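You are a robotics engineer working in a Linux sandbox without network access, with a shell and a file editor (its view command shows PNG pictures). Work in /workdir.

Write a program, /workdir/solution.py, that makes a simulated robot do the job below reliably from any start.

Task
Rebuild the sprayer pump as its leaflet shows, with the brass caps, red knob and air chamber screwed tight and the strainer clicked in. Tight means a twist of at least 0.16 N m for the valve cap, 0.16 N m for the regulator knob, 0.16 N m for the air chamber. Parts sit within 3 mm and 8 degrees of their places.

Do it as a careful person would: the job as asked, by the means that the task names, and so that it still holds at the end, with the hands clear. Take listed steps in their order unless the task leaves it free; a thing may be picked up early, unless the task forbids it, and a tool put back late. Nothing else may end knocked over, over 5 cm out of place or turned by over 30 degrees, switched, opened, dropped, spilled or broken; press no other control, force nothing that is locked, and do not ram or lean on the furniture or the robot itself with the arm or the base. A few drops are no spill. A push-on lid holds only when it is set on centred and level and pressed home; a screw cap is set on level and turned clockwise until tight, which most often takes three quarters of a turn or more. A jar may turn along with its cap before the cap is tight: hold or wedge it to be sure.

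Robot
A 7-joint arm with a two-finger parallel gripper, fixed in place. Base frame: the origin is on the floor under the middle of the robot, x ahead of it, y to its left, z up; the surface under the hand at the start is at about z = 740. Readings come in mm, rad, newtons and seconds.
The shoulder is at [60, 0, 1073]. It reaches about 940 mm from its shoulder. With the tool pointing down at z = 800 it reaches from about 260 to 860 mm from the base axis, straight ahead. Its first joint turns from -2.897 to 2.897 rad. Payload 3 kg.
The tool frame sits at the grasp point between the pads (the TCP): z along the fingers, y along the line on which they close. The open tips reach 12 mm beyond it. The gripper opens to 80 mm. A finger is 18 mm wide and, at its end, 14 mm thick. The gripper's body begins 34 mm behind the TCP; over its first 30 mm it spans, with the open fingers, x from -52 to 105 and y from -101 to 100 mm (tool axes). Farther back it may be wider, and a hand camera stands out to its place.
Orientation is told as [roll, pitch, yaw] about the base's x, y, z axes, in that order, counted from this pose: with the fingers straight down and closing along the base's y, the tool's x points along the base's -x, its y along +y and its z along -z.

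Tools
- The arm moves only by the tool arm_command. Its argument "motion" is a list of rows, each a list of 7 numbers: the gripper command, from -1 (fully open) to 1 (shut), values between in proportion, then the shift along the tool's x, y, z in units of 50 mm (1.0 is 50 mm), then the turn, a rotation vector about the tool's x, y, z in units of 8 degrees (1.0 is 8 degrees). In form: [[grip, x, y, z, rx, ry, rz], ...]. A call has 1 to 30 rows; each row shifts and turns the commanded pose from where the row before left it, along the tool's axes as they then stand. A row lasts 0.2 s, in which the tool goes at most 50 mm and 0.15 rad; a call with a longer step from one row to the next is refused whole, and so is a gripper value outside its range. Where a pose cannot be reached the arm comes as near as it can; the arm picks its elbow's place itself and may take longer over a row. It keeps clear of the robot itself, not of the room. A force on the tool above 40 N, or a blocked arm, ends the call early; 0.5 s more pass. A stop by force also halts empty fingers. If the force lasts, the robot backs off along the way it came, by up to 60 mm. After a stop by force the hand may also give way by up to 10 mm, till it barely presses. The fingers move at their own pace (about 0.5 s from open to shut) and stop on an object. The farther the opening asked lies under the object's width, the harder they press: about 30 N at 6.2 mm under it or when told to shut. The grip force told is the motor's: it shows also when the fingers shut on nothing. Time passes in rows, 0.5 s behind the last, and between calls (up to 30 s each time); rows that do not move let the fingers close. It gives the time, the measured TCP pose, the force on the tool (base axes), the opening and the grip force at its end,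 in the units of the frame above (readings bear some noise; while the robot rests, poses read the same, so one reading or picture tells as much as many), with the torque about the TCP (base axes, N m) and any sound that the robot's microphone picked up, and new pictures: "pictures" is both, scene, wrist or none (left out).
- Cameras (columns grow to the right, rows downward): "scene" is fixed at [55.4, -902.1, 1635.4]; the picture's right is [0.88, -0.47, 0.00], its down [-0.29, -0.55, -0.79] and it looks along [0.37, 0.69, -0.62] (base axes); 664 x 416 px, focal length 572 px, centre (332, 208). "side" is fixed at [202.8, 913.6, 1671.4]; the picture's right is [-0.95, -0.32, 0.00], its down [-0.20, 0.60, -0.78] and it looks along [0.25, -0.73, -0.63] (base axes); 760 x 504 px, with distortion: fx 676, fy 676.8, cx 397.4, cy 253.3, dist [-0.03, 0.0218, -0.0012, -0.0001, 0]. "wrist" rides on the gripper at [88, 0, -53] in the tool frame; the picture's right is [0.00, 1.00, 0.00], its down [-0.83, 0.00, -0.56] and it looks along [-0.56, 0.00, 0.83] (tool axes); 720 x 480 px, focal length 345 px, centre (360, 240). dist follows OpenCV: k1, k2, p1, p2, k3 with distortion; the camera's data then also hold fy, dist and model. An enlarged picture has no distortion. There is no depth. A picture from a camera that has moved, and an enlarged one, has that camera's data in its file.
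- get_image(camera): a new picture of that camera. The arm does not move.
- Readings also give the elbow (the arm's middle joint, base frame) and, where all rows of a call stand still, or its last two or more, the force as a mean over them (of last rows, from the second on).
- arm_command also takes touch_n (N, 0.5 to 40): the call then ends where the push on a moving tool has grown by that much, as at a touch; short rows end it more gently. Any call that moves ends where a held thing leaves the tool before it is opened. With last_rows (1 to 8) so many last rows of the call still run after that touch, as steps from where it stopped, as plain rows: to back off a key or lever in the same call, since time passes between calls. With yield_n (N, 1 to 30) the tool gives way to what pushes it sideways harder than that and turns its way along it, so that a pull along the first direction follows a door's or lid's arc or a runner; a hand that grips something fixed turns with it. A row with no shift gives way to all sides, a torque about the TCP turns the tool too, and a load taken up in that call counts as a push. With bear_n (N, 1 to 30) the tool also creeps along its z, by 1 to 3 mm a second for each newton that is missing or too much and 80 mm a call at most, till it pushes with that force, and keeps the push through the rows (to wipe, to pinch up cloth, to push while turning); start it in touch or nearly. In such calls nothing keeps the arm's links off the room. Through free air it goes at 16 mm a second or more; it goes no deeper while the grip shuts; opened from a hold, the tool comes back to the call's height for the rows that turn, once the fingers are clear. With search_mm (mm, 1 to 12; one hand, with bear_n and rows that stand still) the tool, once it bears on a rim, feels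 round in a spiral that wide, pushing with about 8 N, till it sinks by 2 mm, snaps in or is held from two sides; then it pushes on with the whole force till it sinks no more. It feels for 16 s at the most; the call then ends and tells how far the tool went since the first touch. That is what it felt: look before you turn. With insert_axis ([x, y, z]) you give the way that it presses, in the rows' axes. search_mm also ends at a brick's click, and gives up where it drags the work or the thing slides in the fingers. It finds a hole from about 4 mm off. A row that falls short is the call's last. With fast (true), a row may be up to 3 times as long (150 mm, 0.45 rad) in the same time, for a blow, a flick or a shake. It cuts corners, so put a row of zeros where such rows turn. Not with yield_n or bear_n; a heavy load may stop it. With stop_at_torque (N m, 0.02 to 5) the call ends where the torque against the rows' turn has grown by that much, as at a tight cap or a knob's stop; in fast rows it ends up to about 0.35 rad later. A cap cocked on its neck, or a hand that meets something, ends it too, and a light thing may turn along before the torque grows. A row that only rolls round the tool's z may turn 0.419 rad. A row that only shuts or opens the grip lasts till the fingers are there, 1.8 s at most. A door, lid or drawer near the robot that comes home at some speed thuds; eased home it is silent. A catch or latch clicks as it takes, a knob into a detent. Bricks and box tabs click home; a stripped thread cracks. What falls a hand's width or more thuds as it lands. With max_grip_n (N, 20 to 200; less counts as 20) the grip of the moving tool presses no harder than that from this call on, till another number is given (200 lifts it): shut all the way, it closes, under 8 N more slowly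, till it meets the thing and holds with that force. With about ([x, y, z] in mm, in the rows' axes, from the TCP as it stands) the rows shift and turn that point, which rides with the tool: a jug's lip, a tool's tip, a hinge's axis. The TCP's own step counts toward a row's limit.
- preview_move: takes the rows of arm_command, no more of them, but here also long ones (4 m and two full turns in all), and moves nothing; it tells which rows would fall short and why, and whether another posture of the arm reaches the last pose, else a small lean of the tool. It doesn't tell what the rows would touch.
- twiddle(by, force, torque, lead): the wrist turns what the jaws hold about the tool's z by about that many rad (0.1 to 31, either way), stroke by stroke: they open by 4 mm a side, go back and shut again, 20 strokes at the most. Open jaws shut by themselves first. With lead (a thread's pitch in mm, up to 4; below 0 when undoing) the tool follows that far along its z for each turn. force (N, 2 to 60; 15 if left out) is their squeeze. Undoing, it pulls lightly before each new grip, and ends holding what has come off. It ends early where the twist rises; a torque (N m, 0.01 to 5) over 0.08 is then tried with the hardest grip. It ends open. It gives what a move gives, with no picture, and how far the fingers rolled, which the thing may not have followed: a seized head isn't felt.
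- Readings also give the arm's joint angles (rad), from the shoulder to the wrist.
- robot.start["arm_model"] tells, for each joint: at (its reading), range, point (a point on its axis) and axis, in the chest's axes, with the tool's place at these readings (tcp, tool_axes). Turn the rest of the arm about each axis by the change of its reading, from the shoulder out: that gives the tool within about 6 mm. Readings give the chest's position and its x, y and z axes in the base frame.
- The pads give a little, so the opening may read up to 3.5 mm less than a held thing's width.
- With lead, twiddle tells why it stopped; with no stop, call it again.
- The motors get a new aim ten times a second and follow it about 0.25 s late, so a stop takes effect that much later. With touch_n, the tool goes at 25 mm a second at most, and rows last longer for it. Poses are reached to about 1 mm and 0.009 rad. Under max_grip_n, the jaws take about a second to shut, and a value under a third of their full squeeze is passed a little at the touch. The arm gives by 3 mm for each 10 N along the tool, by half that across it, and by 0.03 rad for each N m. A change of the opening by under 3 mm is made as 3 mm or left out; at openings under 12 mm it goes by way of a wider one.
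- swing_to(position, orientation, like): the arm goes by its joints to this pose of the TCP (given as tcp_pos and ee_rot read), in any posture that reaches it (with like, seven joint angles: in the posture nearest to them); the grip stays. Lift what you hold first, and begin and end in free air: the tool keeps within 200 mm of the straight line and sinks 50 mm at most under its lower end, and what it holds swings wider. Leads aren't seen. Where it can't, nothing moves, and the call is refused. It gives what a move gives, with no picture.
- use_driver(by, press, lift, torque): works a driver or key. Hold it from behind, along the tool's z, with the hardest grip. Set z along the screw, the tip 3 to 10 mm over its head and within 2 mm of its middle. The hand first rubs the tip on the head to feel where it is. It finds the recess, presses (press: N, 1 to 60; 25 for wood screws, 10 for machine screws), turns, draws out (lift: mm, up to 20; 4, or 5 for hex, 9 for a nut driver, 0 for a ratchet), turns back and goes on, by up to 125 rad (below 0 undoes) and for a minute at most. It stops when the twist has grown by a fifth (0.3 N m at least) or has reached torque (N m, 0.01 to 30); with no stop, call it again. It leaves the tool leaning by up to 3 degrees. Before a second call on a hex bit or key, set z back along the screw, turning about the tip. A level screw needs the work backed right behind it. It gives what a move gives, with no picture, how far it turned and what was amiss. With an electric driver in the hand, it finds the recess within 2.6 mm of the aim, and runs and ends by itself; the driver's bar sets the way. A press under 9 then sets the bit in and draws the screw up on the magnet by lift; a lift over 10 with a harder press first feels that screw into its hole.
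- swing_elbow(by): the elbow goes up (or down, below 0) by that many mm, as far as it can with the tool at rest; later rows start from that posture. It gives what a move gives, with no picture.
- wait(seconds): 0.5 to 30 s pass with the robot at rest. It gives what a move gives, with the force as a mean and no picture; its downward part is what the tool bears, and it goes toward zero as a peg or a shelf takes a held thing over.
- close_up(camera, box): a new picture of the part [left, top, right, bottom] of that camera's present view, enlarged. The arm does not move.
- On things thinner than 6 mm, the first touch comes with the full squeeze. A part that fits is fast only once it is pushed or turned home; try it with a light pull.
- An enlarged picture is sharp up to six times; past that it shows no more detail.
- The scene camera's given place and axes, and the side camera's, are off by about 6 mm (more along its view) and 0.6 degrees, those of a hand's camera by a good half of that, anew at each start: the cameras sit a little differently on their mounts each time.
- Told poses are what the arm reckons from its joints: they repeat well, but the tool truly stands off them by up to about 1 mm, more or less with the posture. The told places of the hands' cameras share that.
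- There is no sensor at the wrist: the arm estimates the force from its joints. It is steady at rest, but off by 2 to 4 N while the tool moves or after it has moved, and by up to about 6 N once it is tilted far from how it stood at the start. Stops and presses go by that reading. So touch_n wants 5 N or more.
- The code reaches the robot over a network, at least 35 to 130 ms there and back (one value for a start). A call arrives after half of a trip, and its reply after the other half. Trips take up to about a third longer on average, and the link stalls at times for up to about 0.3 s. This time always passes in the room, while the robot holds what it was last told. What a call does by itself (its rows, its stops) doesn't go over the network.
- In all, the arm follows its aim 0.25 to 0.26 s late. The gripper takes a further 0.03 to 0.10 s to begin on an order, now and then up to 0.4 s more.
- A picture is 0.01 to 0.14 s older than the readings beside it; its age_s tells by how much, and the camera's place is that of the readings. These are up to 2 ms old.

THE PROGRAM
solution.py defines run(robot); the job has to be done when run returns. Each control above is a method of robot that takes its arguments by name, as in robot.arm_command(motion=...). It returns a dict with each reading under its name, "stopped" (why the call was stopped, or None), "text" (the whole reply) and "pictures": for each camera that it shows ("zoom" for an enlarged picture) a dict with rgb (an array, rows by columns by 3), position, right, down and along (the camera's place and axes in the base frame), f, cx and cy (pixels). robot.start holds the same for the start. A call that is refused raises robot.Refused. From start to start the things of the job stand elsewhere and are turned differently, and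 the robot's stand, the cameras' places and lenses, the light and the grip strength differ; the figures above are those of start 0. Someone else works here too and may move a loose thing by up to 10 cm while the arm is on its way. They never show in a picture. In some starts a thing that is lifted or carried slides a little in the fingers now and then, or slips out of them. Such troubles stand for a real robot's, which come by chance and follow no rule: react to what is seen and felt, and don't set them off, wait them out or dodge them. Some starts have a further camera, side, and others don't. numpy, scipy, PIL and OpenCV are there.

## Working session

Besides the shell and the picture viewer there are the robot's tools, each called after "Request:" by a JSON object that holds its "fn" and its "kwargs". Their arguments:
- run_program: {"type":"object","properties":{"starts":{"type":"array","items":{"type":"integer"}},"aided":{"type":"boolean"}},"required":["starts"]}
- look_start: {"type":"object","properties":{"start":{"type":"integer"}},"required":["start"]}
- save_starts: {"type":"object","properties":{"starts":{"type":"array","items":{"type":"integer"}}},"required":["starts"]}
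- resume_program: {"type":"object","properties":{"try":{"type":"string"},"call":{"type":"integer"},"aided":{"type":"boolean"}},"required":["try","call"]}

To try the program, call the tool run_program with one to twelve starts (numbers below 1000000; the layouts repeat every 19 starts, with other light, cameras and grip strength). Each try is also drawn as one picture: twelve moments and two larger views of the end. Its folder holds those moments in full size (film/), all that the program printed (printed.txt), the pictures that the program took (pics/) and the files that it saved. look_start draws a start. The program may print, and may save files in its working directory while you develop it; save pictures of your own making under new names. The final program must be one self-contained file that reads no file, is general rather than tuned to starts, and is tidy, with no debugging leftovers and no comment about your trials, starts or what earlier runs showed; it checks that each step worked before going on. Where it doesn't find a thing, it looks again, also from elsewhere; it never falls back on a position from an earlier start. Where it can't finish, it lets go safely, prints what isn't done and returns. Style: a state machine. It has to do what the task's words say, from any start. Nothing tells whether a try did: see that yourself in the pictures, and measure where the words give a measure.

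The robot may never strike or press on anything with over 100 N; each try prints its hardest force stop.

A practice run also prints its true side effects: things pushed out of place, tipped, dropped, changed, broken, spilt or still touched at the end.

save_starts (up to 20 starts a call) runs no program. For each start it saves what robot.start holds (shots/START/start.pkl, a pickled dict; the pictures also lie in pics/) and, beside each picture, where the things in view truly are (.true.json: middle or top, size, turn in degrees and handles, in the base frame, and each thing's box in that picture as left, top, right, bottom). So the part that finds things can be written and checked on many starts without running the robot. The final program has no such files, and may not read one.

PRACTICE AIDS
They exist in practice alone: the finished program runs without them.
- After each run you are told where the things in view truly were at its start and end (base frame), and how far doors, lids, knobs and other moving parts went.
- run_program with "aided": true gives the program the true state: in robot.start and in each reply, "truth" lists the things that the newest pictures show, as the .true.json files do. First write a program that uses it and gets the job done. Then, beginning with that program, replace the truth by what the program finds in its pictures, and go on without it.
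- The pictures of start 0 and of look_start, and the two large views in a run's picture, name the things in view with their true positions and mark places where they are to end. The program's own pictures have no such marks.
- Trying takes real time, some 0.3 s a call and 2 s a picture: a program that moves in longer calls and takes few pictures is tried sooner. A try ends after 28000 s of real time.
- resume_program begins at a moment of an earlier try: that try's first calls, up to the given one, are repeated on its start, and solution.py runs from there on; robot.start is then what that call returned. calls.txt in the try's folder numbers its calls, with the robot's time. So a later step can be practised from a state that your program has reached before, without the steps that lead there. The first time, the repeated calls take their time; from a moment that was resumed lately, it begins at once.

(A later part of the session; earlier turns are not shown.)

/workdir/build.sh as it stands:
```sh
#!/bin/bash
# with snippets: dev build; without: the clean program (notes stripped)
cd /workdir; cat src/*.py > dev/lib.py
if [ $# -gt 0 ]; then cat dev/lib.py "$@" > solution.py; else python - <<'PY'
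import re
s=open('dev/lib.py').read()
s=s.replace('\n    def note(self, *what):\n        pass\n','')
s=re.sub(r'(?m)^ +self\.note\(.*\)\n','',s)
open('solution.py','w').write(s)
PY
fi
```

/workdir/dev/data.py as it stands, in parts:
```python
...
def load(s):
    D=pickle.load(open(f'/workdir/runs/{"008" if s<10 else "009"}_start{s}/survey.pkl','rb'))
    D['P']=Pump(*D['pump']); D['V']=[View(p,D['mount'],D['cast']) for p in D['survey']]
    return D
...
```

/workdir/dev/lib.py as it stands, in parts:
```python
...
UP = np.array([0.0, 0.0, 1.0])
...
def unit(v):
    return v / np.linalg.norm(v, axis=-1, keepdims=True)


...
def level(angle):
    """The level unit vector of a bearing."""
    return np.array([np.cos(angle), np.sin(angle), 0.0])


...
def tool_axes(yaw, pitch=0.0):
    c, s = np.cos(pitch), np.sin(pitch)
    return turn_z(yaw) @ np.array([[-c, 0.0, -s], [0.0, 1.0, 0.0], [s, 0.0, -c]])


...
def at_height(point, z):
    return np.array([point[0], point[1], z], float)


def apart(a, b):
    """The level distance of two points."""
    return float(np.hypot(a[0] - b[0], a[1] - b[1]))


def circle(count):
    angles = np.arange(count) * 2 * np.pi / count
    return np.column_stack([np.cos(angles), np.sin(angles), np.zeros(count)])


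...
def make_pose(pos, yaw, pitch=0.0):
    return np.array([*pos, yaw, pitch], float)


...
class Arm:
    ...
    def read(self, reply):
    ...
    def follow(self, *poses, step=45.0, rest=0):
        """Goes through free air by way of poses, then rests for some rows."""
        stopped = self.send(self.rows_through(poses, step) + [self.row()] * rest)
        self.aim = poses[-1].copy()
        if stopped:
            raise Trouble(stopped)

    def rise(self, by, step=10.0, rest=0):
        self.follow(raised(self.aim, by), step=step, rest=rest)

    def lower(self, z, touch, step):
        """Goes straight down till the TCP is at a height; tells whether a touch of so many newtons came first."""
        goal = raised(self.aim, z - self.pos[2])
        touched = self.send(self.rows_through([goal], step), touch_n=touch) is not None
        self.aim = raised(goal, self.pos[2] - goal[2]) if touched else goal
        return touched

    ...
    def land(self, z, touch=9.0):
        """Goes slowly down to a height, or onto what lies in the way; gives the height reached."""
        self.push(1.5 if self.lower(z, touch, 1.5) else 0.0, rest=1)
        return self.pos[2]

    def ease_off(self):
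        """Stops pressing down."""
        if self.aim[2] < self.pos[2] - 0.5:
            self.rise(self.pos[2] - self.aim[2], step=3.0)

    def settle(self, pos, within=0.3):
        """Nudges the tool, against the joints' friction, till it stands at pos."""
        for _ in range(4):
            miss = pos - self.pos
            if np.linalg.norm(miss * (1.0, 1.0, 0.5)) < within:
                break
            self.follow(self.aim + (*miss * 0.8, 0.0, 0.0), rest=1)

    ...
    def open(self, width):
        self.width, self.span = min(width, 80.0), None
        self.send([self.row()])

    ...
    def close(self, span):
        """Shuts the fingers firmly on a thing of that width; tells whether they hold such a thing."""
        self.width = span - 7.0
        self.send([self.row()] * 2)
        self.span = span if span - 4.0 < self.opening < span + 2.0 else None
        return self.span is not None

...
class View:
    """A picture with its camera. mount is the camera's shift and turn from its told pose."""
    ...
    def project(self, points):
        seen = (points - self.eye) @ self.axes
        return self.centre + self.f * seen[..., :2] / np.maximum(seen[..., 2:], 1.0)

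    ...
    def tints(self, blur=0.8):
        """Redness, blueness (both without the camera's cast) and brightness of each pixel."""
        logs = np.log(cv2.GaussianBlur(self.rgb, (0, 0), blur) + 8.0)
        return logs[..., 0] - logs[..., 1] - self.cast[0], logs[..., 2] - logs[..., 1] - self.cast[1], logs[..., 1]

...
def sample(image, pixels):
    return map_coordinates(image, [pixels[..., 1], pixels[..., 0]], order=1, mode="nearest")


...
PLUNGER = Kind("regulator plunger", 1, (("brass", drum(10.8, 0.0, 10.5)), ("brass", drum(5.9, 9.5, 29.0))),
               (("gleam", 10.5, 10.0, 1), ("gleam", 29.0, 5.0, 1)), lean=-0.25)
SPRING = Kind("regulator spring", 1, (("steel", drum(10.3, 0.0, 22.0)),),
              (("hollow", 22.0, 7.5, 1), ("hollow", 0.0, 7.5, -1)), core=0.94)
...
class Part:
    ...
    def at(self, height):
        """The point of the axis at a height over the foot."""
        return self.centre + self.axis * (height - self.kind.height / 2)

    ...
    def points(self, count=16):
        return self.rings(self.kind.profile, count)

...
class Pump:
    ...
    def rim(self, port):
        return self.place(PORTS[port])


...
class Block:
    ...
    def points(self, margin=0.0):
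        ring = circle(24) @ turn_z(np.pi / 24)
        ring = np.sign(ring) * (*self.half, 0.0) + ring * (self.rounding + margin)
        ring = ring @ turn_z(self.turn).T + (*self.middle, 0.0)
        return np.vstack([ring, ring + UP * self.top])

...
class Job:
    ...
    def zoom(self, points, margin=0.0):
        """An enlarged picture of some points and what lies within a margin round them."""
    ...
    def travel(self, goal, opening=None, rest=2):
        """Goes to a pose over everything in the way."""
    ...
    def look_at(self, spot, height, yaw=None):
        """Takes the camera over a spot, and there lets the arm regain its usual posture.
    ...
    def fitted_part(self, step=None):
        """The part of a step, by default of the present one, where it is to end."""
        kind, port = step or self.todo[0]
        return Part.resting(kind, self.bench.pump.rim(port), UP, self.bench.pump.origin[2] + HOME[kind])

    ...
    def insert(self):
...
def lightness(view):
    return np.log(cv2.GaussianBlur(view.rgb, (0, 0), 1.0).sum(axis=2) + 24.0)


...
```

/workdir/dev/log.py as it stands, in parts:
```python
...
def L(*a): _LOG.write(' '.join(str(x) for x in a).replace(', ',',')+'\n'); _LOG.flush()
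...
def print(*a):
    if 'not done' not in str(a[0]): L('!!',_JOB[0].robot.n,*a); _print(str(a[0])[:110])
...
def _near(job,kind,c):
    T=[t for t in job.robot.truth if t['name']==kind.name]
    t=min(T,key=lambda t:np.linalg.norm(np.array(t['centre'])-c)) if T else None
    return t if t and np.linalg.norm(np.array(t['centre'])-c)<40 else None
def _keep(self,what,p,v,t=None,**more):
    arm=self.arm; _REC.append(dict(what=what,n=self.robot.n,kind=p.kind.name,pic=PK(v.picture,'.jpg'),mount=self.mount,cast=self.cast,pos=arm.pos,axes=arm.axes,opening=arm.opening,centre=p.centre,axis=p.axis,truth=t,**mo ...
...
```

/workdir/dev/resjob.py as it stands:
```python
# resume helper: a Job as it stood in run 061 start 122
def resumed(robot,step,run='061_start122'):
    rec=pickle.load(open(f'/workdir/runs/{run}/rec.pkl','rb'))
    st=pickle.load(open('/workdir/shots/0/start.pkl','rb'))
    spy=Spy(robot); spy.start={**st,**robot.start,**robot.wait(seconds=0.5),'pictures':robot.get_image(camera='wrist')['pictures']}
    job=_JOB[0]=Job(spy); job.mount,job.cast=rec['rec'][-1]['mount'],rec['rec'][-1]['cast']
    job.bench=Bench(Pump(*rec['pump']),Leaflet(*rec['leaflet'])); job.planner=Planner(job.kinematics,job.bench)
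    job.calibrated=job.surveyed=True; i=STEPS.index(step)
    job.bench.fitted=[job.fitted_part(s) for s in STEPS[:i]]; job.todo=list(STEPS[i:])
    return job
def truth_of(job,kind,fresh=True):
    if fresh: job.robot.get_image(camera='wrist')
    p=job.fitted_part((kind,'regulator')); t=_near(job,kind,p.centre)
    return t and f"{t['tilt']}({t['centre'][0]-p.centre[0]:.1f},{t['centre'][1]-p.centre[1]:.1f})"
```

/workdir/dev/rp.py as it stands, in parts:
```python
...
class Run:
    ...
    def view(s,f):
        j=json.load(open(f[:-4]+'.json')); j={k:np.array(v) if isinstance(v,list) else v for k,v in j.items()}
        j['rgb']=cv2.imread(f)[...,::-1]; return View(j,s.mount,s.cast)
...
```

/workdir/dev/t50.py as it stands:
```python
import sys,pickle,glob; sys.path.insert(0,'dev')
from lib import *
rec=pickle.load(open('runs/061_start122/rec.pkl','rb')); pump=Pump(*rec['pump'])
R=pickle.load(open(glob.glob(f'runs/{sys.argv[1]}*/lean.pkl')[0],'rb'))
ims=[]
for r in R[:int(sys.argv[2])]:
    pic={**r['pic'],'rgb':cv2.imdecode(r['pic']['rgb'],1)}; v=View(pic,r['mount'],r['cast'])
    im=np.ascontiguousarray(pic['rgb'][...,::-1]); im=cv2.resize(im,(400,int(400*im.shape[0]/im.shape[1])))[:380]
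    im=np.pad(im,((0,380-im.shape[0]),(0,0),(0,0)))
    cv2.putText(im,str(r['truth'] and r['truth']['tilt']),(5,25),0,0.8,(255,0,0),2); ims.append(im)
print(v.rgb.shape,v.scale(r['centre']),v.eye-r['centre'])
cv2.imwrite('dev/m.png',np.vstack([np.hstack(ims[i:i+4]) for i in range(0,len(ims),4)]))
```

View /workdir/dev/m.png

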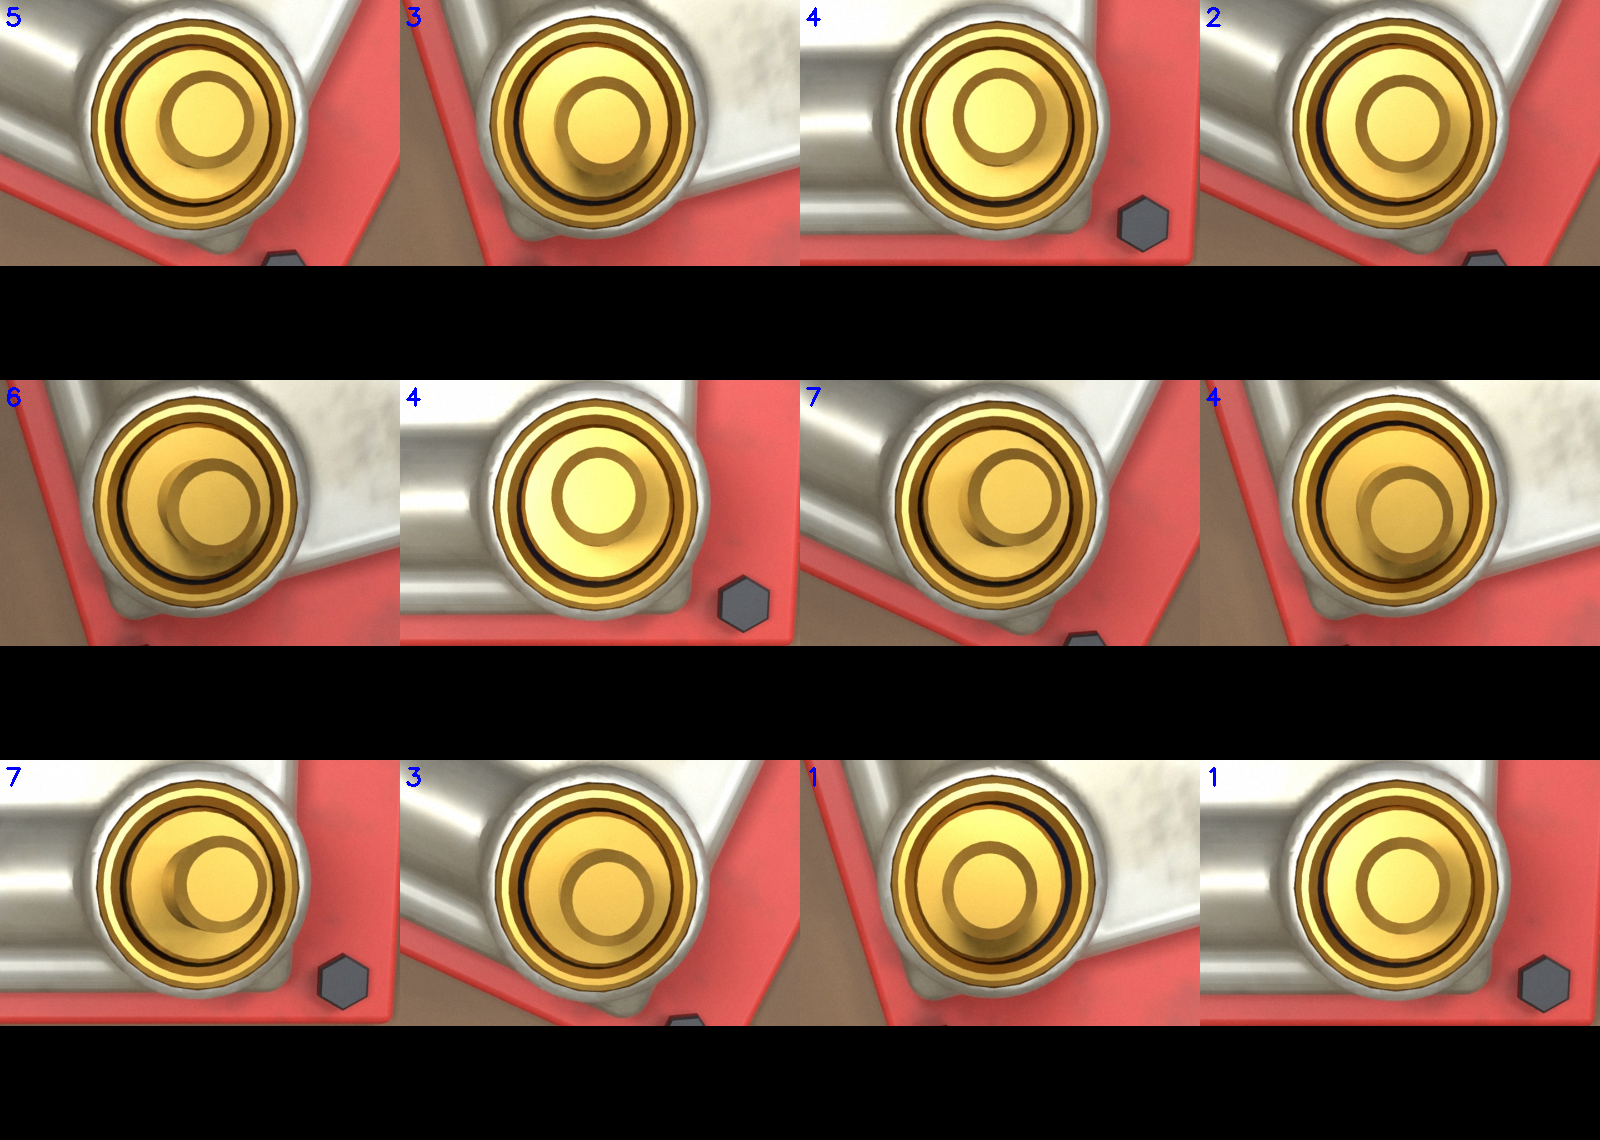

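```bash
cd /workdir && cat > dev/leanfn.py <<'E'
def find_circle(image, view, middle, bright, dark, reach):
    """The middle of the level circle near a point that best shows a bright radius beside dark ones, and how well."""
    for step in (0.4, 0.1):
        ticks = np.arange(-reach, reach + step / 2, step)
        middles = middle + np.array([(x, y, 0.0) for x in ticks for y in ticks])
        rings = [sample(image, view.project(middles[:, None] + radius * circle(48))) for radius in (bright, dark)]
        scores = np.tanh((rings[0] - rings[1]) / 0.3).mean(axis=1)
        middle, reach = middles[scores.argmax()], step
    return middle, scores.max()
E
cat > dev/t51.py <<'E'
import sys,pickle,glob; sys.path.insert(0,'dev')
from lib import *
exec(open('dev/leanfn.py').read())
rec=pickle.load(open('runs/061_start122/rec.pkl','rb')); pump=Pump(*rec['pump']); rim=pump.rim('regulator')
R=pickle.load(open(glob.glob(f'runs/{sys.argv[1]}*/lean.pkl')[0],'rb'))
np.set_printoptions(precision=2,suppress=True,linewidth=200)
for i,r in enumerate(R):
    pic={**r['pic'],'rgb':cv2.imdecode(r['pic']['rgb'],1)}; v=View(pic,r['mount'],r['cast']); im=lightness(v)
    z0=pump.origin[2]
    a,sa=find_circle(im,v,at_height(rim,z0+72.8),4.3,5.1,6.0)
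    b,sb=find_circle(im,v,at_height(rim,z0+54.3),10.1,10.9,2.0)
    c,sc=find_circle(im,v,rim,13.1,12.4,2.0)
    print(r['truth']['tilt'],(a-rim)[:2],f'{sa:.2f}',(b-rim)[:2],f'{sb:.2f}',(c-rim)[:2],f'{sc:.2f} lean {np.degrees(apart(a,b)/18.5):.1f} off {apart(a,c):.2f} {apart(a,rim):.2f}')
    if i in (3,6):
        for m,rs in ((a,np.arange(3.5,7,.25)),(b,np.arange(9,12.5,.25))):
            print('   ',np.array([sample(im,v.project(m+q*circle(48))).mean() for q in rs]))
E
python dev/t51.py 064
```

```text
5 [-1.3  0.8] 0.96 [0.6 0.2] 1.00 [ 0.7 -0.1] 0.97 lean 6.2 off 2.19 1.53
3 [-0.8  0.1] 0.97 [0.3 0. ] 1.00 [0.6 0.1] 0.98 lean 3.4 off 1.40 0.81
4 [-1.3 -0.1] 0.97 [ 0.2 -0.2] 1.00 [ 0.6 -0.2] 0.97 lean 4.7 off 1.90 1.30
2 [-0.4  0.3] 0.97 [0.4 0.1] 1.00 [ 0.6 -0.1] 0.98 lean 2.6 off 1.08 0.50
    [6.44 6.44 6.44 6.45 6.19 5.79 5.79 5.78 5.78 5.81 6.25 6.32 6.33 6.34]
    [6.37 6.38 6.38 6.39 6.3  6.05 5.77 5.14 4.87 5.13 5.42 5.58 5.59 5.68]
6 [-1.5  0.4] 0.94 [ 0.5 -0.3] 1.00 [ 0.8 -0.1] 0.98 lean 6.6 off 2.35 1.55
4 [-1.2  0. ] 0.97 [ 0.3 -0.1] 1.00 [ 0.6 -0.3] 0.98 lean 4.7 off 1.82 1.20
7 [-1.8  1.1] 0.96 [ 0.6 -0.4] 1.00 [ 0.8 -0.3] 0.98 lean 8.8 off 2.95 2.11
    [6.35 6.35 6.35 6.36 6.07 5.75 5.76 5.75 5.77 5.95 6.12 6.15 6.11 5.95]
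    [6.21 6.24 6.28 6.29 6.17 6.06 5.76 4.95 4.58 4.96 5.42 5.56 5.57 5.64]
4 [-0.3  1.5] 0.90 [0.7 0. ] 1.00 [ 0.8 -0.1] 0.98 lean 5.6 off 1.94 1.53
7 [-0.4  2.7] 0.95 [0.4 0. ] 1.00 [ 0.5 -0.1] 0.98 lean 8.7 off 2.94 2.73
3 [0.7 1.3] 0.93 [0.5 0. ] 1.00 [ 0.6 -0.3] 0.98 lean 4.1 off 1.60 1.48
1 [1.3 0.3] 0.95 [1. 0.] 1.00 [0.7 0. ] 0.98 lean 1.3 off 0.67 1.33
1 [-0.1  0.3] 0.96 [ 0.5 -0.1] 1.00 [ 0.7 -0.3] 0.98 lean 2.2 off 1.00 0.32
2 [ 1.6 -0.3] 0.93 [ 0.8 -0.5] 1.00 [ 0.6 -0.1] 0.98 lean 2.6 off 1.02 1.63
5 [0.7 2.3] 0.77 [0.6 0.1] 1.00 [0.7 0. ] 0.98 lean 6.8 off 2.30 2.40
4 [1.9 0.8] 0.86 [ 0.5 -0.3] 1.00 [ 0.2 -0.3] 0.98 lean 5.5 off 2.02 2.06
```

```bash
cd /workdir && cat > dev/res5.py <<'E'
def run(robot):
    try: trial(robot)
    except Exception: L(traceback.format_exc()[-300:])
    pickle.dump(_REC,open("lean.pkl","wb"))
def lean(job):
    p=job.fitted_part((PLUNGER,'regulator')); rim=job.bench.pump.rim('regulator')
    job.look_at(p.at(29.0),130.0); v=job.zoom(p.points(),8.0); _keep(job,'lean',p,v,_near(job,PLUNGER,p.centre),spring=_near(job,SPRING,p.centre)); im=lightness(v)
    a,sa=find_circle(im,v,p.at(29.0),4.1,5.2,7.0); c,sc=find_circle(im,v,rim,13.1,12.4,2.0)
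    return a-c,f'{R((a-c)[:2])} q{sa:.1f},{sc:.1f} P{truth_of(job,PLUNGER,False)} S{truth_of(job,SPRING,False)}'
def trial(robot):
    job=resumed(robot,(SPRING,'regulator')); arm=job.arm; arm.width=13.6
    p=job.part=job.fitted_part(); mid=at_height(p.centre,813.6)
    arm.lower(833.5,9.0,4.0); arm.settle(at_height(mid,833.5),0.25); arm.land(814.0); arm.open(26.6); arm.rise(22.0)
    u,s=lean(job); L('placed',s)
    for i in range(12):
        if i%2==0:
            job.travel(make_pose(mid+UP*30,0.3),0.0); arm.land(822.0,6.0); arm.follow(arm.aim+(*level(i*1.2)*4.5,0,0),step=1.5); arm.rise(15.0)
            u,s=lean(job); L('dragged',s)
        yaw=np.arctan2(u[1],u[0])+np.pi/2; yaw=(yaw+0.9)%np.pi-0.9; d=unit(u); press=(i//2)%2==0
        job.travel(make_pose(mid+UP*30,yaw),36.0); arm.lower(mid[2],9.0,5.0); arm.settle(mid,0.4)
        if not arm.close(20.6): L('no hold'); break
        if press: arm.land(mid[2]-3.0,6.0)
        arm.follow(arm.aim+(*d*4.0,0,0),step=1.0,rest=1)
        s=f'at{R((arm.pos-mid)@tool_axes(yaw))} F{R(arm.force@tool_axes(yaw),0)} held P{truth_of(job,PLUNGER)} S{truth_of(job,SPRING,False)}'
        arm.ease_off()
        arm.open(34.0); arm.rise(22.0)
        u,t=lean(job); L('  press' if press else '  free',s,'->',t)
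E
./build.sh dev/log.py dev/resjob.py dev/leanfn.py dev/res5.py
```

```text
(no output)
```

Request:
{"fn": "resume_program", "kwargs": {"try": "061_start122", "call": 686, "aided": true}}

```text
start 122: the program ran to its end; ended at 1482 s after 238 calls; force stops 0; side effects: none; picture: runs/065_start122/film.png
truly, at the start (base frame, mm): valve seat middle [575.0, 302.0, 744.0], turned 104.0 degrees; valve ball middle [511.0, -45.0, 748.0], turned 85.0 degrees; valve seat middle [696.0, 333.0, 744.0], turned -82.0 degrees; valve ball middle [539.0, 23.0, 748.0], turned 8.0 degrees; valve seat middle [543.0, 85.0, 744.0], turned 33.0 degrees; valve ball middle [712.0, 227.0, 748.0], turned 95.0 degrees; valve seat middle [505.0, 314.0, 744.0], turned -68.0 degrees; valve ball middle [538.0, 130.0, 748.0], turned 11.0 degrees; valve cage middle [590.0, 181.0, 751.0], turned -85.0 degrees; valve cage middle [401.0, 241.0, 751.0], turned 20.0 degrees; valve cage middle [738.0, 150.0, 751.0], turned 20.0 degrees; regulator plunger middle [505.0, 215.0, 754.0], turned -74.0 degrees; regulator spring middle [874.0, 210.0, 751.0], turned -172.0 degrees; sealing ring middle [680.0, -235.0, 757.0], turned -90.0 degrees; valve cap middle [776.0, 81.0, 751.0], turned 49.0 degrees; valve cap middle [606.0, -289.0, 751.0], turned -112.0 degrees
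truly, at the end (base frame, mm): regulator plunger middle [697.0, 12.0, 798.0], turned -83.0 degrees; regulator spring middle [696.0, 13.0, 805.0], turned -173.0 degrees; sealing ring middle [680.0, -235.0, 757.0], turned -90.0 degrees; valve cap middle [630.0, 4.0, 786.0], turned 42.0 degrees; valve cap middle [630.0, -124.0, 786.0], turned -106.0 degrees; valve cap middle [630.0, -60.0, 786.0], turned -144.0 degrees; regulator knob middle [802.0, 318.0, 760.0], turned -138.0 degrees; air chamber middle [724.0, -331.0, 762.0], turned 167.0 degrees; inlet strainer middle [520.0, -262.0, 756.0], turned -81.0 degrees; sprayer pump leaflet middle [924.0, -60.0, 873.0], turned -90.0 degrees
```

```bash
cd /workdir && grep -v '^  #' runs/065*/log.txt | sed 's/\.0,/,/g' | cut -c1-200; python dev/t50.py 065 12
```

```text
placed [-3.1,0.7] q1,0.8 P8(-0,-0.5) S8(-2,-0.5)
dragged [-1.9,1.0] q1,0.7 P5(-0,-0.5) S5(-1,0.5)
  press at[-0.3,0.8,-2.3] F[-1,-1,-1.0] held P5(-0,-0.5) S1(-0,-0.5) -> [-2.5,0.1] q1,0.7 P6(-0,-0.5) S6(-1,-0.5)
  press at[0.1,0.7,-0.6] F[0,-2,-1.0] held P5(-0,-0.5) S1(-0,-0.5) -> [-2.6,0.3] q1,0.8 P7(-0,-0.5) S7(-1,-0.5)
dragged [-3.8,2.0] q1,0.7 P10(-1,0.5) S10(-2,0.5)
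  free at[-0.3,-0.1,-4.2] F[-0,-1,-2.0] held P4(-0,-0.5) S1(-0,-0.5) -> [-3.1,0.4] q1,0.7 P7(-0,-0.5) S7(-1,-0.5)
  free at[0.5,0.9,-3.4] F[-0,-1,-3.0] held P5(-0,-0.5) S1(-0,-1.5) -> [-2.4,-0.1] q1,0.7 P6(-0,-0.5) S6(-1,-0.5)
dragged [-2.6,-0.4] q1,0.7 P7(-0,-0.5) S7(-1,-1.5)
  press at[0.8,0.5,-0.4] F[1,0,-2.0] held P1(1,-0.5) S1(-0,-1.5) -> [-2.3,-0.3] q1,0.7 P5(-0,-0.5) S5(-1,-0.5)
  press at[0.3,0.4,-2.0] F[-0,1,0.0] held P4(-0,-0.5) S0(-0,-1.5) -> [-2.5,-0.1] q1,0.7 P5(-0,-0.5) S5(-1,-0.5)
dragged [-1.8,0.4] q1,0.6 P4(-0,-0.5) S4(-1,0.5)
  free at[0.4,0.6,-3.8] F[-2,-0,-2.0] held P4(-0,-0.5) S1(-0,-0.5) -> [-2.2,-0.1] q1,0.6 P5(-0,-0.5) S5(-1,-0.5)
  free at[-0.4,-0.4,-4.0] F[2,-1,0.0] held P3(-0,-0.5) S0(1,-0.5) -> [-2.5,0.0] q1,0.7 P5(-0,-0.5) S5(-1,-0.5)
dragged [-3.3,0.2] q1,0.8 P8(-0,-0.5) S8(-2,-0.5)
  press at[-0.2,0.4,-1.2] F[1,-1,-1.0] held P3(1,-1.5) S1(-0,-1.5) -> [-2.3,0.0] q1,0.7 P5(-0,-0.5) S5(-1,-0.5)
  press at[0.6,0.2,-1.6] F[-1,-2,-1.0] held P5(-0,-0.5) S1(-0,-1.5) -> [-2.6,0.0] q1,0.7 P6(-0,-0.5) S6(-1,-0.5)
dragged [-1.6,-0.6] q1,0.7 P5(-0,-0.5) S5(-1,-1.5)
  free at[0.1,0.1,-3.9] F[-1,-0,-1.0] held P3(-0,-0.5) S1(1,-1.5) -> [-0.3,-0.7] q1,0.6 P5(-0,-0.5) S5(-1,-0.5)
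  free at[-0.5,0.3,-3.6] F[-0,1,-1.0] held P5(-0,-0.5) S4(-0,0.5) -> [-2,0.7] q1,0.6 P5(-0,-0.5) S5(-1,0.5)
(480, 720, 3) 12.946226004867574 [  1.13154153  -2.3542467  146.08932401]
```

View /workdir/dev/m.png

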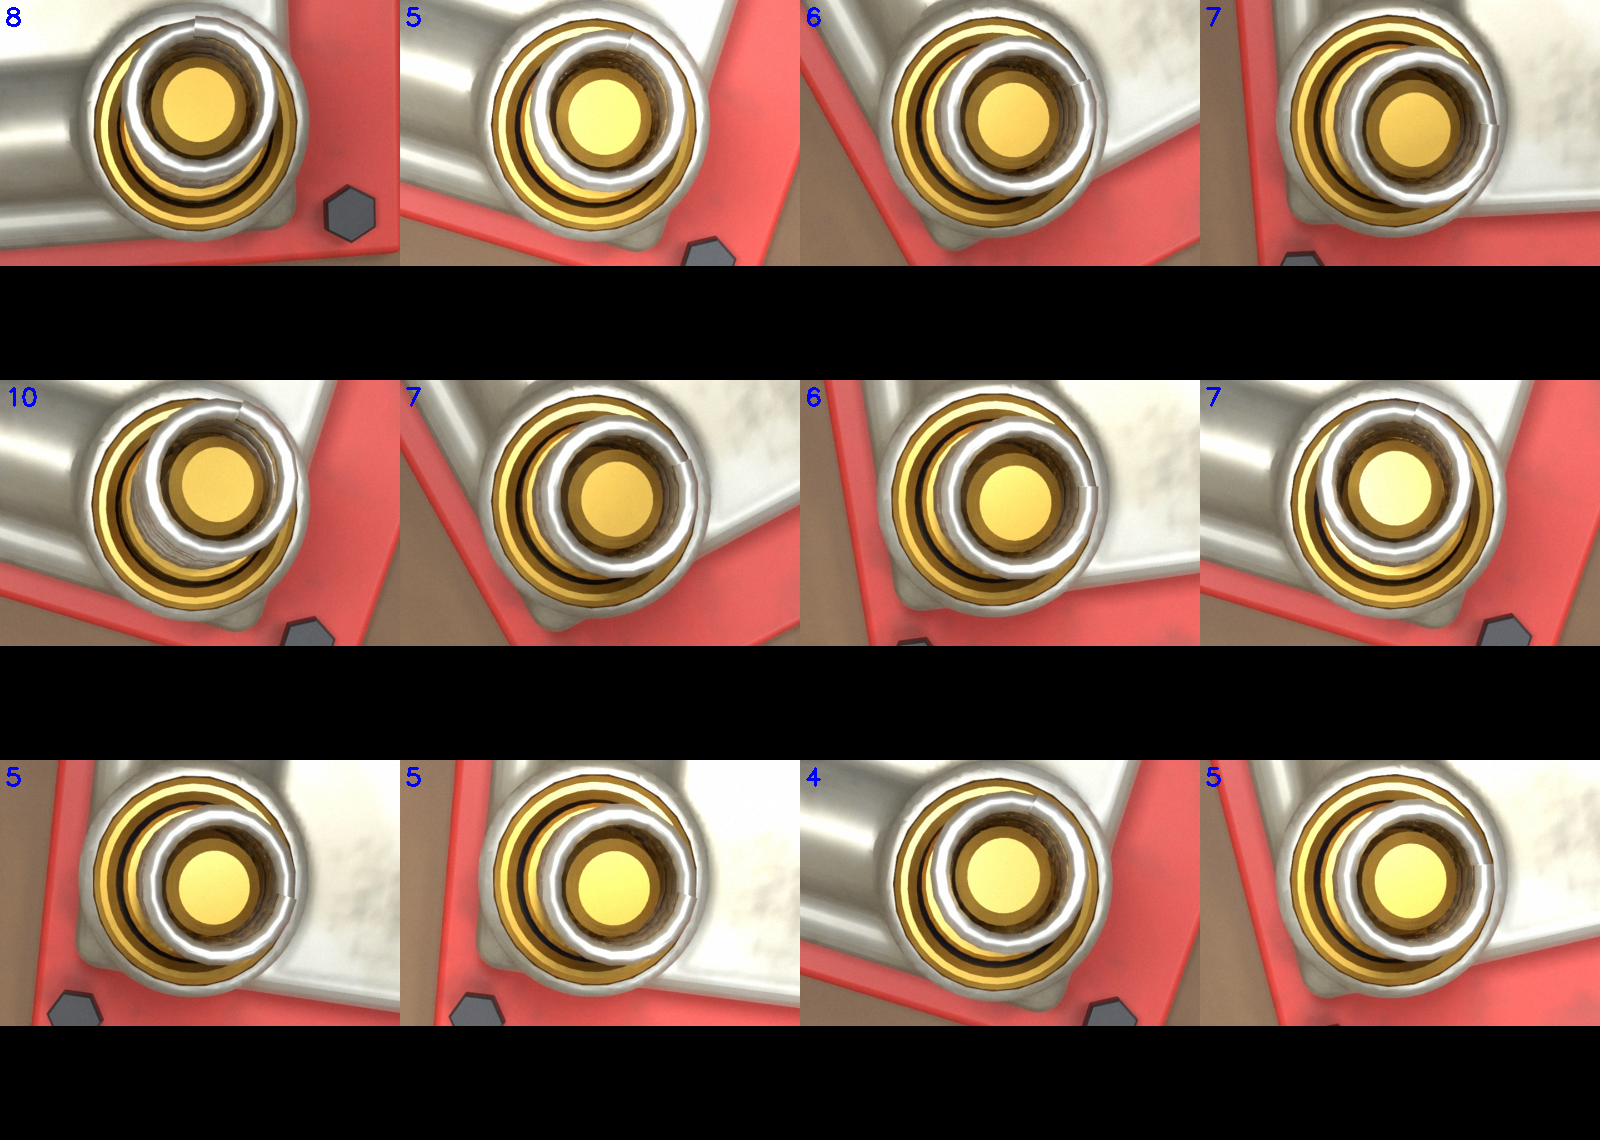

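```bash
cd /workdir && sed -i 's/return a-c,/return at_height(a-c,0.0),/; s/\*d\*4.0/*d*3.5/' dev/res5.py && ./build.sh dev/log.py dev/resjob.py dev/leanfn.py dev/res5.py
```

```text
(no output)
```

Request:
{"fn": "resume_program", "kwargs": {"try": "061_start122", "call": 686, "aided": true}}

```text
start 122: the program ran to its end; ended at 1498 s after 254 calls; force stops 0; side effects: none; picture: runs/066_start122/film.png
truly, at the start (base frame, mm): valve seat middle [575.0, 302.0, 744.0], turned 104.0 degrees; valve ball middle [511.0, -45.0, 748.0], turned 85.0 degrees; valve seat middle [696.0, 333.0, 744.0], turned -82.0 degrees; valve ball middle [539.0, 23.0, 748.0], turned 8.0 degrees; valve seat middle [543.0, 85.0, 744.0], turned 33.0 degrees; valve ball middle [712.0, 227.0, 748.0], turned 95.0 degrees; valve seat middle [505.0, 314.0, 744.0], turned -68.0 degrees; valve ball middle [538.0, 130.0, 748.0], turned 11.0 degrees; valve cage middle [590.0, 181.0, 751.0], turned -85.0 degrees; valve cage middle [401.0, 241.0, 751.0], turned 20.0 degrees; valve cage middle [738.0, 150.0, 751.0], turned 20.0 degrees; regulator plunger middle [505.0, 215.0, 754.0], turned -74.0 degrees; regulator spring middle [874.0, 210.0, 751.0], turned -172.0 degrees; sealing ring middle [680.0, -235.0, 757.0], turned -90.0 degrees; valve cap middle [776.0, 81.0, 751.0], turned 49.0 degrees; valve cap middle [606.0, -289.0, 751.0], turned -112.0 degrees
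truly, at the end (base frame, mm): regulator plunger middle [697.0, 12.0, 798.0], turned -55.0 degrees; regulator spring middle [696.0, 13.0, 805.0], turned -176.0 degrees; sealing ring middle [680.0, -235.0, 757.0], turned -90.0 degrees; valve cap middle [630.0, 4.0, 786.0], turned 42.0 degrees; valve cap middle [630.0, -124.0, 786.0], turned -106.0 degrees; valve cap middle [630.0, -60.0, 786.0], turned -144.0 degrees; regulator knob middle [802.0, 318.0, 760.0], turned -138.0 degrees; air chamber middle [724.0, -331.0, 762.0], turned 167.0 degrees; inlet strainer middle [520.0, -262.0, 756.0], turned -81.0 degrees; sprayer pump leaflet middle [924.0, -60.0, 873.0], turned -90.0 degrees; red cowl middle [640.0, 475.0, 761.0], turned -90.0 degrees; long head nut middle [545.0, 439.0, 748.0], turned -90.0 degrees; terminal cap middle [730.0, 495.0, 756.0], turned -90.0 degrees
```

```bash
cd /workdir && grep -v '^  #' runs/066*/log.txt | sed 's/\.0,/,/g' | cut -c1-200
```

```text
placed [-3,0.6] q1,0.7 P7(-0,-0.5) S7(-2,-0.5)
dragged [-2,1.4] q1,0.7 P6(-0,0.5) S6(-1,0.5)
  press at[-0.5,1,-0.1] F[-2,-4,-4.0] held P2(-0,-0.5) S2(-1,-0.5) -> [-1.4,-0.2] q1,0.6 P3(-0,-0.5) S3(-1,-0.5)
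  press at[0.4,1.4,-0.9] F[2,-7,-4.0] held P2(-0,-0.5) S2(-1,-0.5) -> [-1.6,0.0] q1,0.6 P3(-0,-0.5) S3(-1,-0.5)
dragged [-3.3,1.3] q1,0.8 P8(-0,-0.5) S8(-2,0.5)
  free at[-0.2,1.6,-1.0] F[-3,-4,-1.0] held P5(-0,-0.5) S1(-1,0.5) -> [-1.2,1.3] q1,0.6 P4(1,0.5) S4(-0,0.5)
  free at[0.6,1.4,-0.6] F[-2,-5,-1.0] held P3(-0,0.5) S1(-0,0.5) -> [-1.9,0.6] q1,0.6 P4(-0,-0.5) S4(-1,0.5)
dragged [-1.6,-2.3] q1,0.7 P7(-0,-1.5) S7(-1,-2.5)
  press at[0.4,-1,0.1] F[-3,7,-2.0] held P2(-0,-0.5) S2(-1,-1.5) -> [-1.6,-0.5] q1,1.0 P3(-0,-0.5) S3(-1,-1.5)
  press at[-0.6,1,-0.1] F[-1,-9,-2.0] held P1(-0,-0.5) S0(-0,-1.5) -> [-1.1,-0.4] q1,0.7 P2(-0,-0.5) S2(-1,-0.5)
dragged [-1.8,1.4] q1,0.7 P4(-0,-0.5) S4(-1,0.5)
  free at[-0.6,1.5,-0.6] F[-1,-5,-2.0] held P2(-0,-0.5) S1(-1,0.5) -> [-0.9,0.1] q1,0.6 P2(-0,-0.5) S2(-1,0.5)
  free at[-0.3,1.6,-0.6] F[1,-5,1.0] held P3(-0,-0.5) S1(-1,-0.5) -> [-1.9,1.0] q1,0.7 P4(-0,0.5) S4(-1,0.5)
dragged [-3.1,1.4] q1,0.7 P8(-0,0.5) S8(-1,0.5)
  press at[0,1,0.4] F[-1,-5,-2.0] held P1(-0,-0.5) S1(-0,-0.5) -> [0.4,-0.8] q1,0.6 P2(-0,-0.5) S2(-1,0.5)
  press at[-1,-1.6,0.6] F[-2,4,-6.0] held P2(1,-1.5) S2(1,-1.5) -> [-2.2,0.1] q1,0.9 P6(-0,-0.5) S6(-0,-1.5)
dragged [-1.3,-0.7] q1,0.8 P4(-0,-0.5) S4(-0,-1.5)
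  free at[-0.5,1.2,-0.5] F[-2,-5,-1.0] held P6(-0,-1.5) S1(-0,-1.5) -> [-0.9,0.7] q1,0.6 P2(1,0.5) S2(-0,0.5)
  free at[0.5,1.5,-0.8] F[-3,-6,1.0] held P4(-0,-0.5) S1(-1,0.5) -> [-2.4,0.6] q1,0.6 P5(-0,-0.5) S5(-1,0.5)
```

```bash
cd /workdir
cat > dev/t52.py <<'E'
import sys,pickle,glob; sys.path.insert(0,'dev')
from lib import *
exec(open('dev/leanfn.py').read())
rec=pickle.load(open('runs/061_start122/rec.pkl','rb')); pump=Pump(*rec['pump']); rim=pump.rim('regulator')
np.set_printoptions(precision=1,suppress=True,linewidth=200)
for run in sys.argv[1:]:
  for i,r in enumerate(pickle.load(open(glob.glob(f'runs/{run}*/lean.pkl')[0],'rb'))):
    pic={**r['pic'],'rgb':cv2.imdecode(r['pic']['rgb'],1)}; v=View(pic,r['mount'],r['cast']); im=lightness(v)
    z0=pump.origin[2]; blue=v.tints()[1]
    a,sa=find_circle(im,v,at_height(rim,z0+72.8),4.2,5.0,7.0)
    c,sc=find_circle(im,v,rim,13.1,12.4,2.0)
    d,sd=find_circle(-blue,v,rim,14.0,14.9,2.0)
    print(r['truth']['tilt'],f'{sa:.2f}',(c-rim)[:2],f'{sc:.2f}',(d-rim)[:2],f'{sd:.2f} off {apart(a,d):.1f} -> {np.degrees((apart(a,d)-0.5)/21):.1f}')
    if i==0: print('   ',np.array([np.median(sample(blue,v.project(d+q*circle(48)))) for q in np.arange(12,17,.25)]))
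E
python dev/t52.py 065 066
```

```text
8 0.98 [ 0.5 -0.2] 0.76 [0.2 0. ] 0.82 off 2.9 -> 6.6
    [-1.  -1.  -0.8 -0.7 -0.6 -0.6 -0.7 -0.8 -0.9 -0.8 -0.3 -0.1 -0.1 -0.1 -0.1 -0.1 -0.1 -0.1 -0.1 -0.2]
5 0.96 [ 0.5 -0.2] 0.67 [0.1 0. ] 0.97 off 1.8 -> 3.7
6 0.97 [ 0.4 -0.2] 0.71 [0.1 0. ] 0.86 off 2.3 -> 4.9
7 0.98 [0.5 0. ] 0.76 [0.2 0.1] 0.81 off 2.5 -> 5.5
10 0.96 [ 0.6 -0.1] 0.71 [ 0.7 -0.2] 0.76 off 4.4 -> 10.7
7 0.97 [ 0.9 -0.4] 0.71 [ 0.5 -0.3] 0.88 off 2.6 -> 5.8
6 0.98 [0.7 0. ] 0.71 [ 0.4 -0.1] 0.88 off 2.3 -> 4.9
7 0.98 [ 0.6 -0.3] 0.69 [ 0.2 -0.3] 0.93 off 2.5 -> 5.3
5 0.99 [0.7 0.1] 0.73 [0.4 0.1] 0.86 off 2.2 -> 4.7
5 0.98 [0.6 0.1] 0.70 [0.3 0. ] 0.88 off 2.1 -> 4.4
4 0.98 [ 0.3 -0.2] 0.60 [ 0.4 -0.2] 0.99 off 2.1 -> 4.4
5 0.98 [0.7 0. ] 0.64 [0.4 0.2] 0.94 off 2.0 -> 4.1
5 0.99 [ 0.6 -0.1] 0.67 [0.2 0. ] 0.93 off 2.0 -> 4.1
8 0.97 [ 0.6 -0.2] 0.77 [ 0.3 -0.1] 0.82 off 3.1 -> 7.1
5 0.98 [ 0.7 -0.3] 0.74 [ 0.4 -0.3] 0.86 off 2.1 -> 4.4
6 0.98 [0.6 0.1] 0.72 [0.2 0.2] 0.87 off 2.4 -> 5.2
5 0.99 [ 0.1 -0.3] 0.72 [ 0.4 -0.2] 0.99 off 2.2 -> 4.8
5 0.99 [-1.1  0.8] 0.57 [0.4 0. ] 0.95 off 2.1 -> 4.5
5 0.98 [ 0.3 -0.3] 0.58 [ 0.4 -0.3] 0.99 off 2.1 -> 4.3
7 0.98 [ 0.7 -0.6] 0.74 [ 0.3 -0.5] 0.86 off 2.6 -> 5.8
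    [-0.9 -0.9 -0.9 -0.7 -0.6 -0.7 -0.7 -0.8 -0.9 -0.8 -0.3 -0.1 -0.1 -0.1 -0.1 -0.1 -0.1 -0.1 -0.1 -0.1]
6 0.96 [ 0.4 -0.2] 0.72 [ 0.1 -0.1] 0.88 off 2.2 -> 4.8
3 0.98 [0.6 0.1] 0.65 [0.8 0. ] 0.99 off 1.4 -> 2.5
3 0.99 [0.9 0.1] 0.58 [0.5 0.2] 0.97 off 1.5 -> 2.7
8 0.95 [ 0.7 -0.4] 0.77 [ 0.4 -0.3] 0.79 off 3.1 -> 7.1
4 0.95 [ 0.7 -0.2] 0.64 [0.4 0.1] 0.94 off 1.6 -> 3.1
4 0.96 [-1.3  0.4] 0.54 [ 0.3 -0.2] 0.97 off 1.7 -> 3.4
7 0.99 [ 0.6 -0.1] 0.71 [ 0.3 -0.4] 0.91 off 2.5 -> 5.5
3 0.98 [ 0.1 -0.3] 0.95 [ 0.2 -0.2] 0.99 off 1.5 -> 2.7
2 0.99 [0.5 0. ] 0.75 [ 0.8 -0.1] 0.99 off 1.3 -> 2.2
4 0.96 [ 0.6 -0.3] 0.66 [0.3 0. ] 0.97 off 1.8 -> 3.6
2 0.98 [0.4 0. ] 0.56 [ 0.6 -0.2] 0.99 off 1.3 -> 2.1
4 0.97 [0.8 0.1] 0.69 [0.4 0.2] 0.92 off 1.8 -> 3.5
8 0.96 [ 0.5 -0.1] 0.75 [0.1 0. ] 0.84 off 2.8 -> 6.3
2 0.98 [-1.   0.8] 0.59 [ 0.6 -0.2] 0.99 off 1.3 -> 2.2
6 0.98 [ 0.4 -0.4] 0.94 [ 0.5 -0.4] 0.99 off 2.4 -> 5.2
4 0.99 [ 0.6 -0.5] 0.81 [ 0.7 -0.3] 0.99 off 1.9 -> 3.8
2 0.98 [0.4 0.4] 0.65 [0.6 0.3] 0.99 off 1.2 -> 1.9
5 0.98 [ 0.7 -0.1] 0.60 [0.4 0. ] 0.98 off 1.9 -> 3.7
```

```bash
cd /workdir && sed -n 92,136p src/60_plan.py; cat dev/rp.py | head -30; ls runs/*/rec.pkl | wc -l; cat > dev/t53.py <<'E'
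import sys,pickle,glob; sys.path.insert(0,'dev')
from lib import *
exec(open('dev/leanfn.py').read())
ims=[]; seen=set()
for f in sorted(glob.glob('runs/*/rec.pkl')):
    s=f.split('start')[1]
    if s in seen: continue
    try: rec=pickle.load(open(f,'rb'))
    except Exception: continue
    for r in rec['rec']:
        if r['what']=='exam' and 'plunger' in r['kind'] and r['axis'][2]>.9:
            seen.add(s); rgb=r['pic']['rgb']
            pic={**r['pic'],'rgb':cv2.imdecode(rgb,1) if np.ndim(rgb)<3 else rgb}; v=View(pic,r['mount'],r['cast'])
            top=r['centre']+UP*14.5; a,sa=find_circle(lightness(v),v,top,4.2,5.0,7.0)
            x,y=v.project(a).astype(int); im=np.ascontiguousarray(np.pad(pic['rgb'],((90,90),(90,90),(0,0)))[y:y+180,x:x+180,::-1])
            cv2.putText(im,f'{sa:.2f} {apart(a,top):.1f}',(3,15),0,0.55,(255,0,0),2); ims.append(im); break
print(len(ims)); ims+=[ims[0]*0]*(-len(ims)%8)
cv2.imwrite('dev/m.png',np.vstack([np.hstack(ims[i:i+8]) for i in range(0,len(ims),8)]))
E
timeout 500 python dev/t53.py
```

```text
@dataclass
class Grasp:
    purpose: Purpose
    pose: np.ndarray
    span: float         # the part's width between the pads
    merit: float
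    opening: float      # between the fingers as they go down round the part


class Planner:
    """Finds grasps, places and ways on which the arm touches nothing."""

    def __init__(self, kinematics, bench):
        self.kinematics, self.bench = kinematics, bench
        self.thorough = False       # whether to search finely, and to make do with hardly any room

    def terrains(self, blocks):
        return {margin: Terrain(self.bench.pump, blocks, margin) for margin in MARGINS + (0.1,) * self.thorough}

    def reaches(self, pose, terrain):
        """The joint angles for a pose, if there are any that keep the wrist and forearm clear."""
        joints = self.kinematics.solve(pose)
        return joints if joints is not None and terrain.shortfall(self.kinematics.links(joints)) <= 0 else None

    def best(self, grasps, terrains, accept=lambda grasp: True):
        """The best of some grasps, by merit and by the room round the open fingers."""
        rated = []
        for grasp in grasps:
            if self.kinematics.out_of_range(grasp.pose):
                continue
            fitting = []
            for margin, terrain in reversed(terrains.items()):
                opening = min(round(grasp.opening + 2.0 * np.clip(margin + 1.5, 2.0, 6.0)), 80)
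                if terrain.shortfall(placed(hand_points(opening), grasp.pose)) > 0:
                    break
                fitting = [replace(grasp, merit=grasp.merit + 3.0 * np.log(margin), opening=opening)]
            rated += fitting
        for grasp in sorted(rated, key=lambda g: -g.merit)[:250]:
            if (self.reaches(grasp.pose, terrains[MARGINS[1]]) is not None and self.kinematics.rises_from(grasp.pose)
                    and accept(grasp)):
                return grasp
        return None

"""helpers: pictures of a run"""
import sys,pickle,json,glob,cv2,numpy as np; sys.path.insert(0,'/workdir/dev')
from lib import *
from mont import mont
def UN(p): return {**p,'rgb':cv2.imdecode(p['rgb'],1)}
class Run:
    def __init__(s,name):
        s.d=f'/workdir/runs/{name}'; s.D=pickle.load(open(s.d+'/rec.pkl','rb')); r=s.D['rec'][0]
        s.mount,s.cast=r['mount'],r['cast']; s.bench=Bench(Pump(*s.D['pump']),Leaflet(*s.D['leaflet']))
        s.files=sorted(glob.glob(s.d+'/pics/*.png'),key=lambda f:int(f.split('/')[-1].split('_')[0]))
    def view(s,f):
        j=json.load(open(f[:-4]+'.json')); j={k:np.array(v) if isinstance(v,list) else v for k,v in j.items()}
        j['rgb']=cv2.imread(f)[...,::-1]; return View(j,s.mount,s.cast)
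def draw(im,v,p,c=(0,255,0)):
    for pts,_,_ in p.outline(v):
        for x in v.project(pts): cv2.circle(im,tuple(int(a) for a in x),1,c,-1)
    return im
def bgr(v): return np.ascontiguousarray(v.rgb[...,::-1]).astype(np.uint8)
48
4
```

View /workdir/dev/m.png

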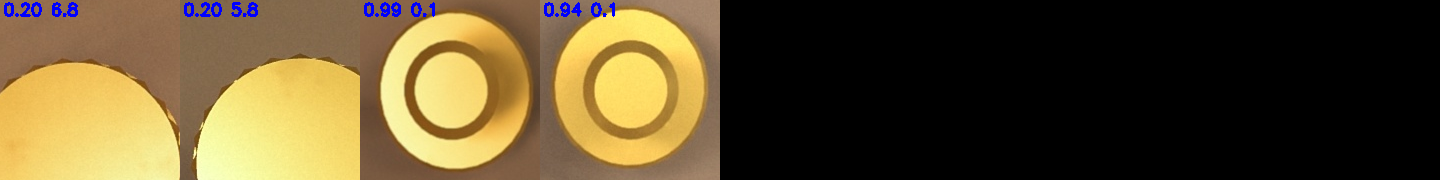

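```bash
cd /workdir && python - <<'E'
import pickle,glob,numpy as np
for f in sorted(glob.glob('runs/*/rec.pkl')):
    try: rec=pickle.load(open(f,'rb'))
    except Exception: continue
    for r in rec['rec']:
        if r['what']=='exam' and 'plunger' in r['kind']: print(f,r['n'],r['centre'].round(),r['axis'].round(1),r['truth'] and r['truth']['centre'])
E
cat dev/ed.py
```

```text
runs/044_start97/rec.pkl 447 [ 829. -388.  755.] [0. 0. 1.] None
runs/044_start97/rec.pkl 573 [ 576. -242.  749.] [ 0.8  0.5 -0.2] None
runs/044_start97/rec.pkl 658 [ 828. -386.  755.] [0. 0. 1.] None
runs/044_start97/rec.pkl 700 [ 827. -382.  755.] [0. 0. 1.] None
runs/048_start100/rec.pkl 451 [ 476. -230.  749.] [ 0.9  0.4 -0.2] None
runs/048_start100/rec.pkl 493 [ 554. -176.  755.] [0. 0. 1.] None
runs/048_start100/rec.pkl 535 [ 480. -221.  755.] [0. 0. 1.] None
runs/061_start117/rec.pkl 673 [460. -66. 755.] [0. 0. 1.] [460.0, -66.0, 754.0]
runs/061_start122/rec.pkl 625 [504. 215. 754.] [0. 0. 1.] [505.0, 215.0, 754.0]
def sub(f,a,b):
    f='/workdir/'+f; s=open(f).read(); assert s.count(a)==1,(f,a,s.count(a)); open(f,'w').write(s.replace(a,b))
```

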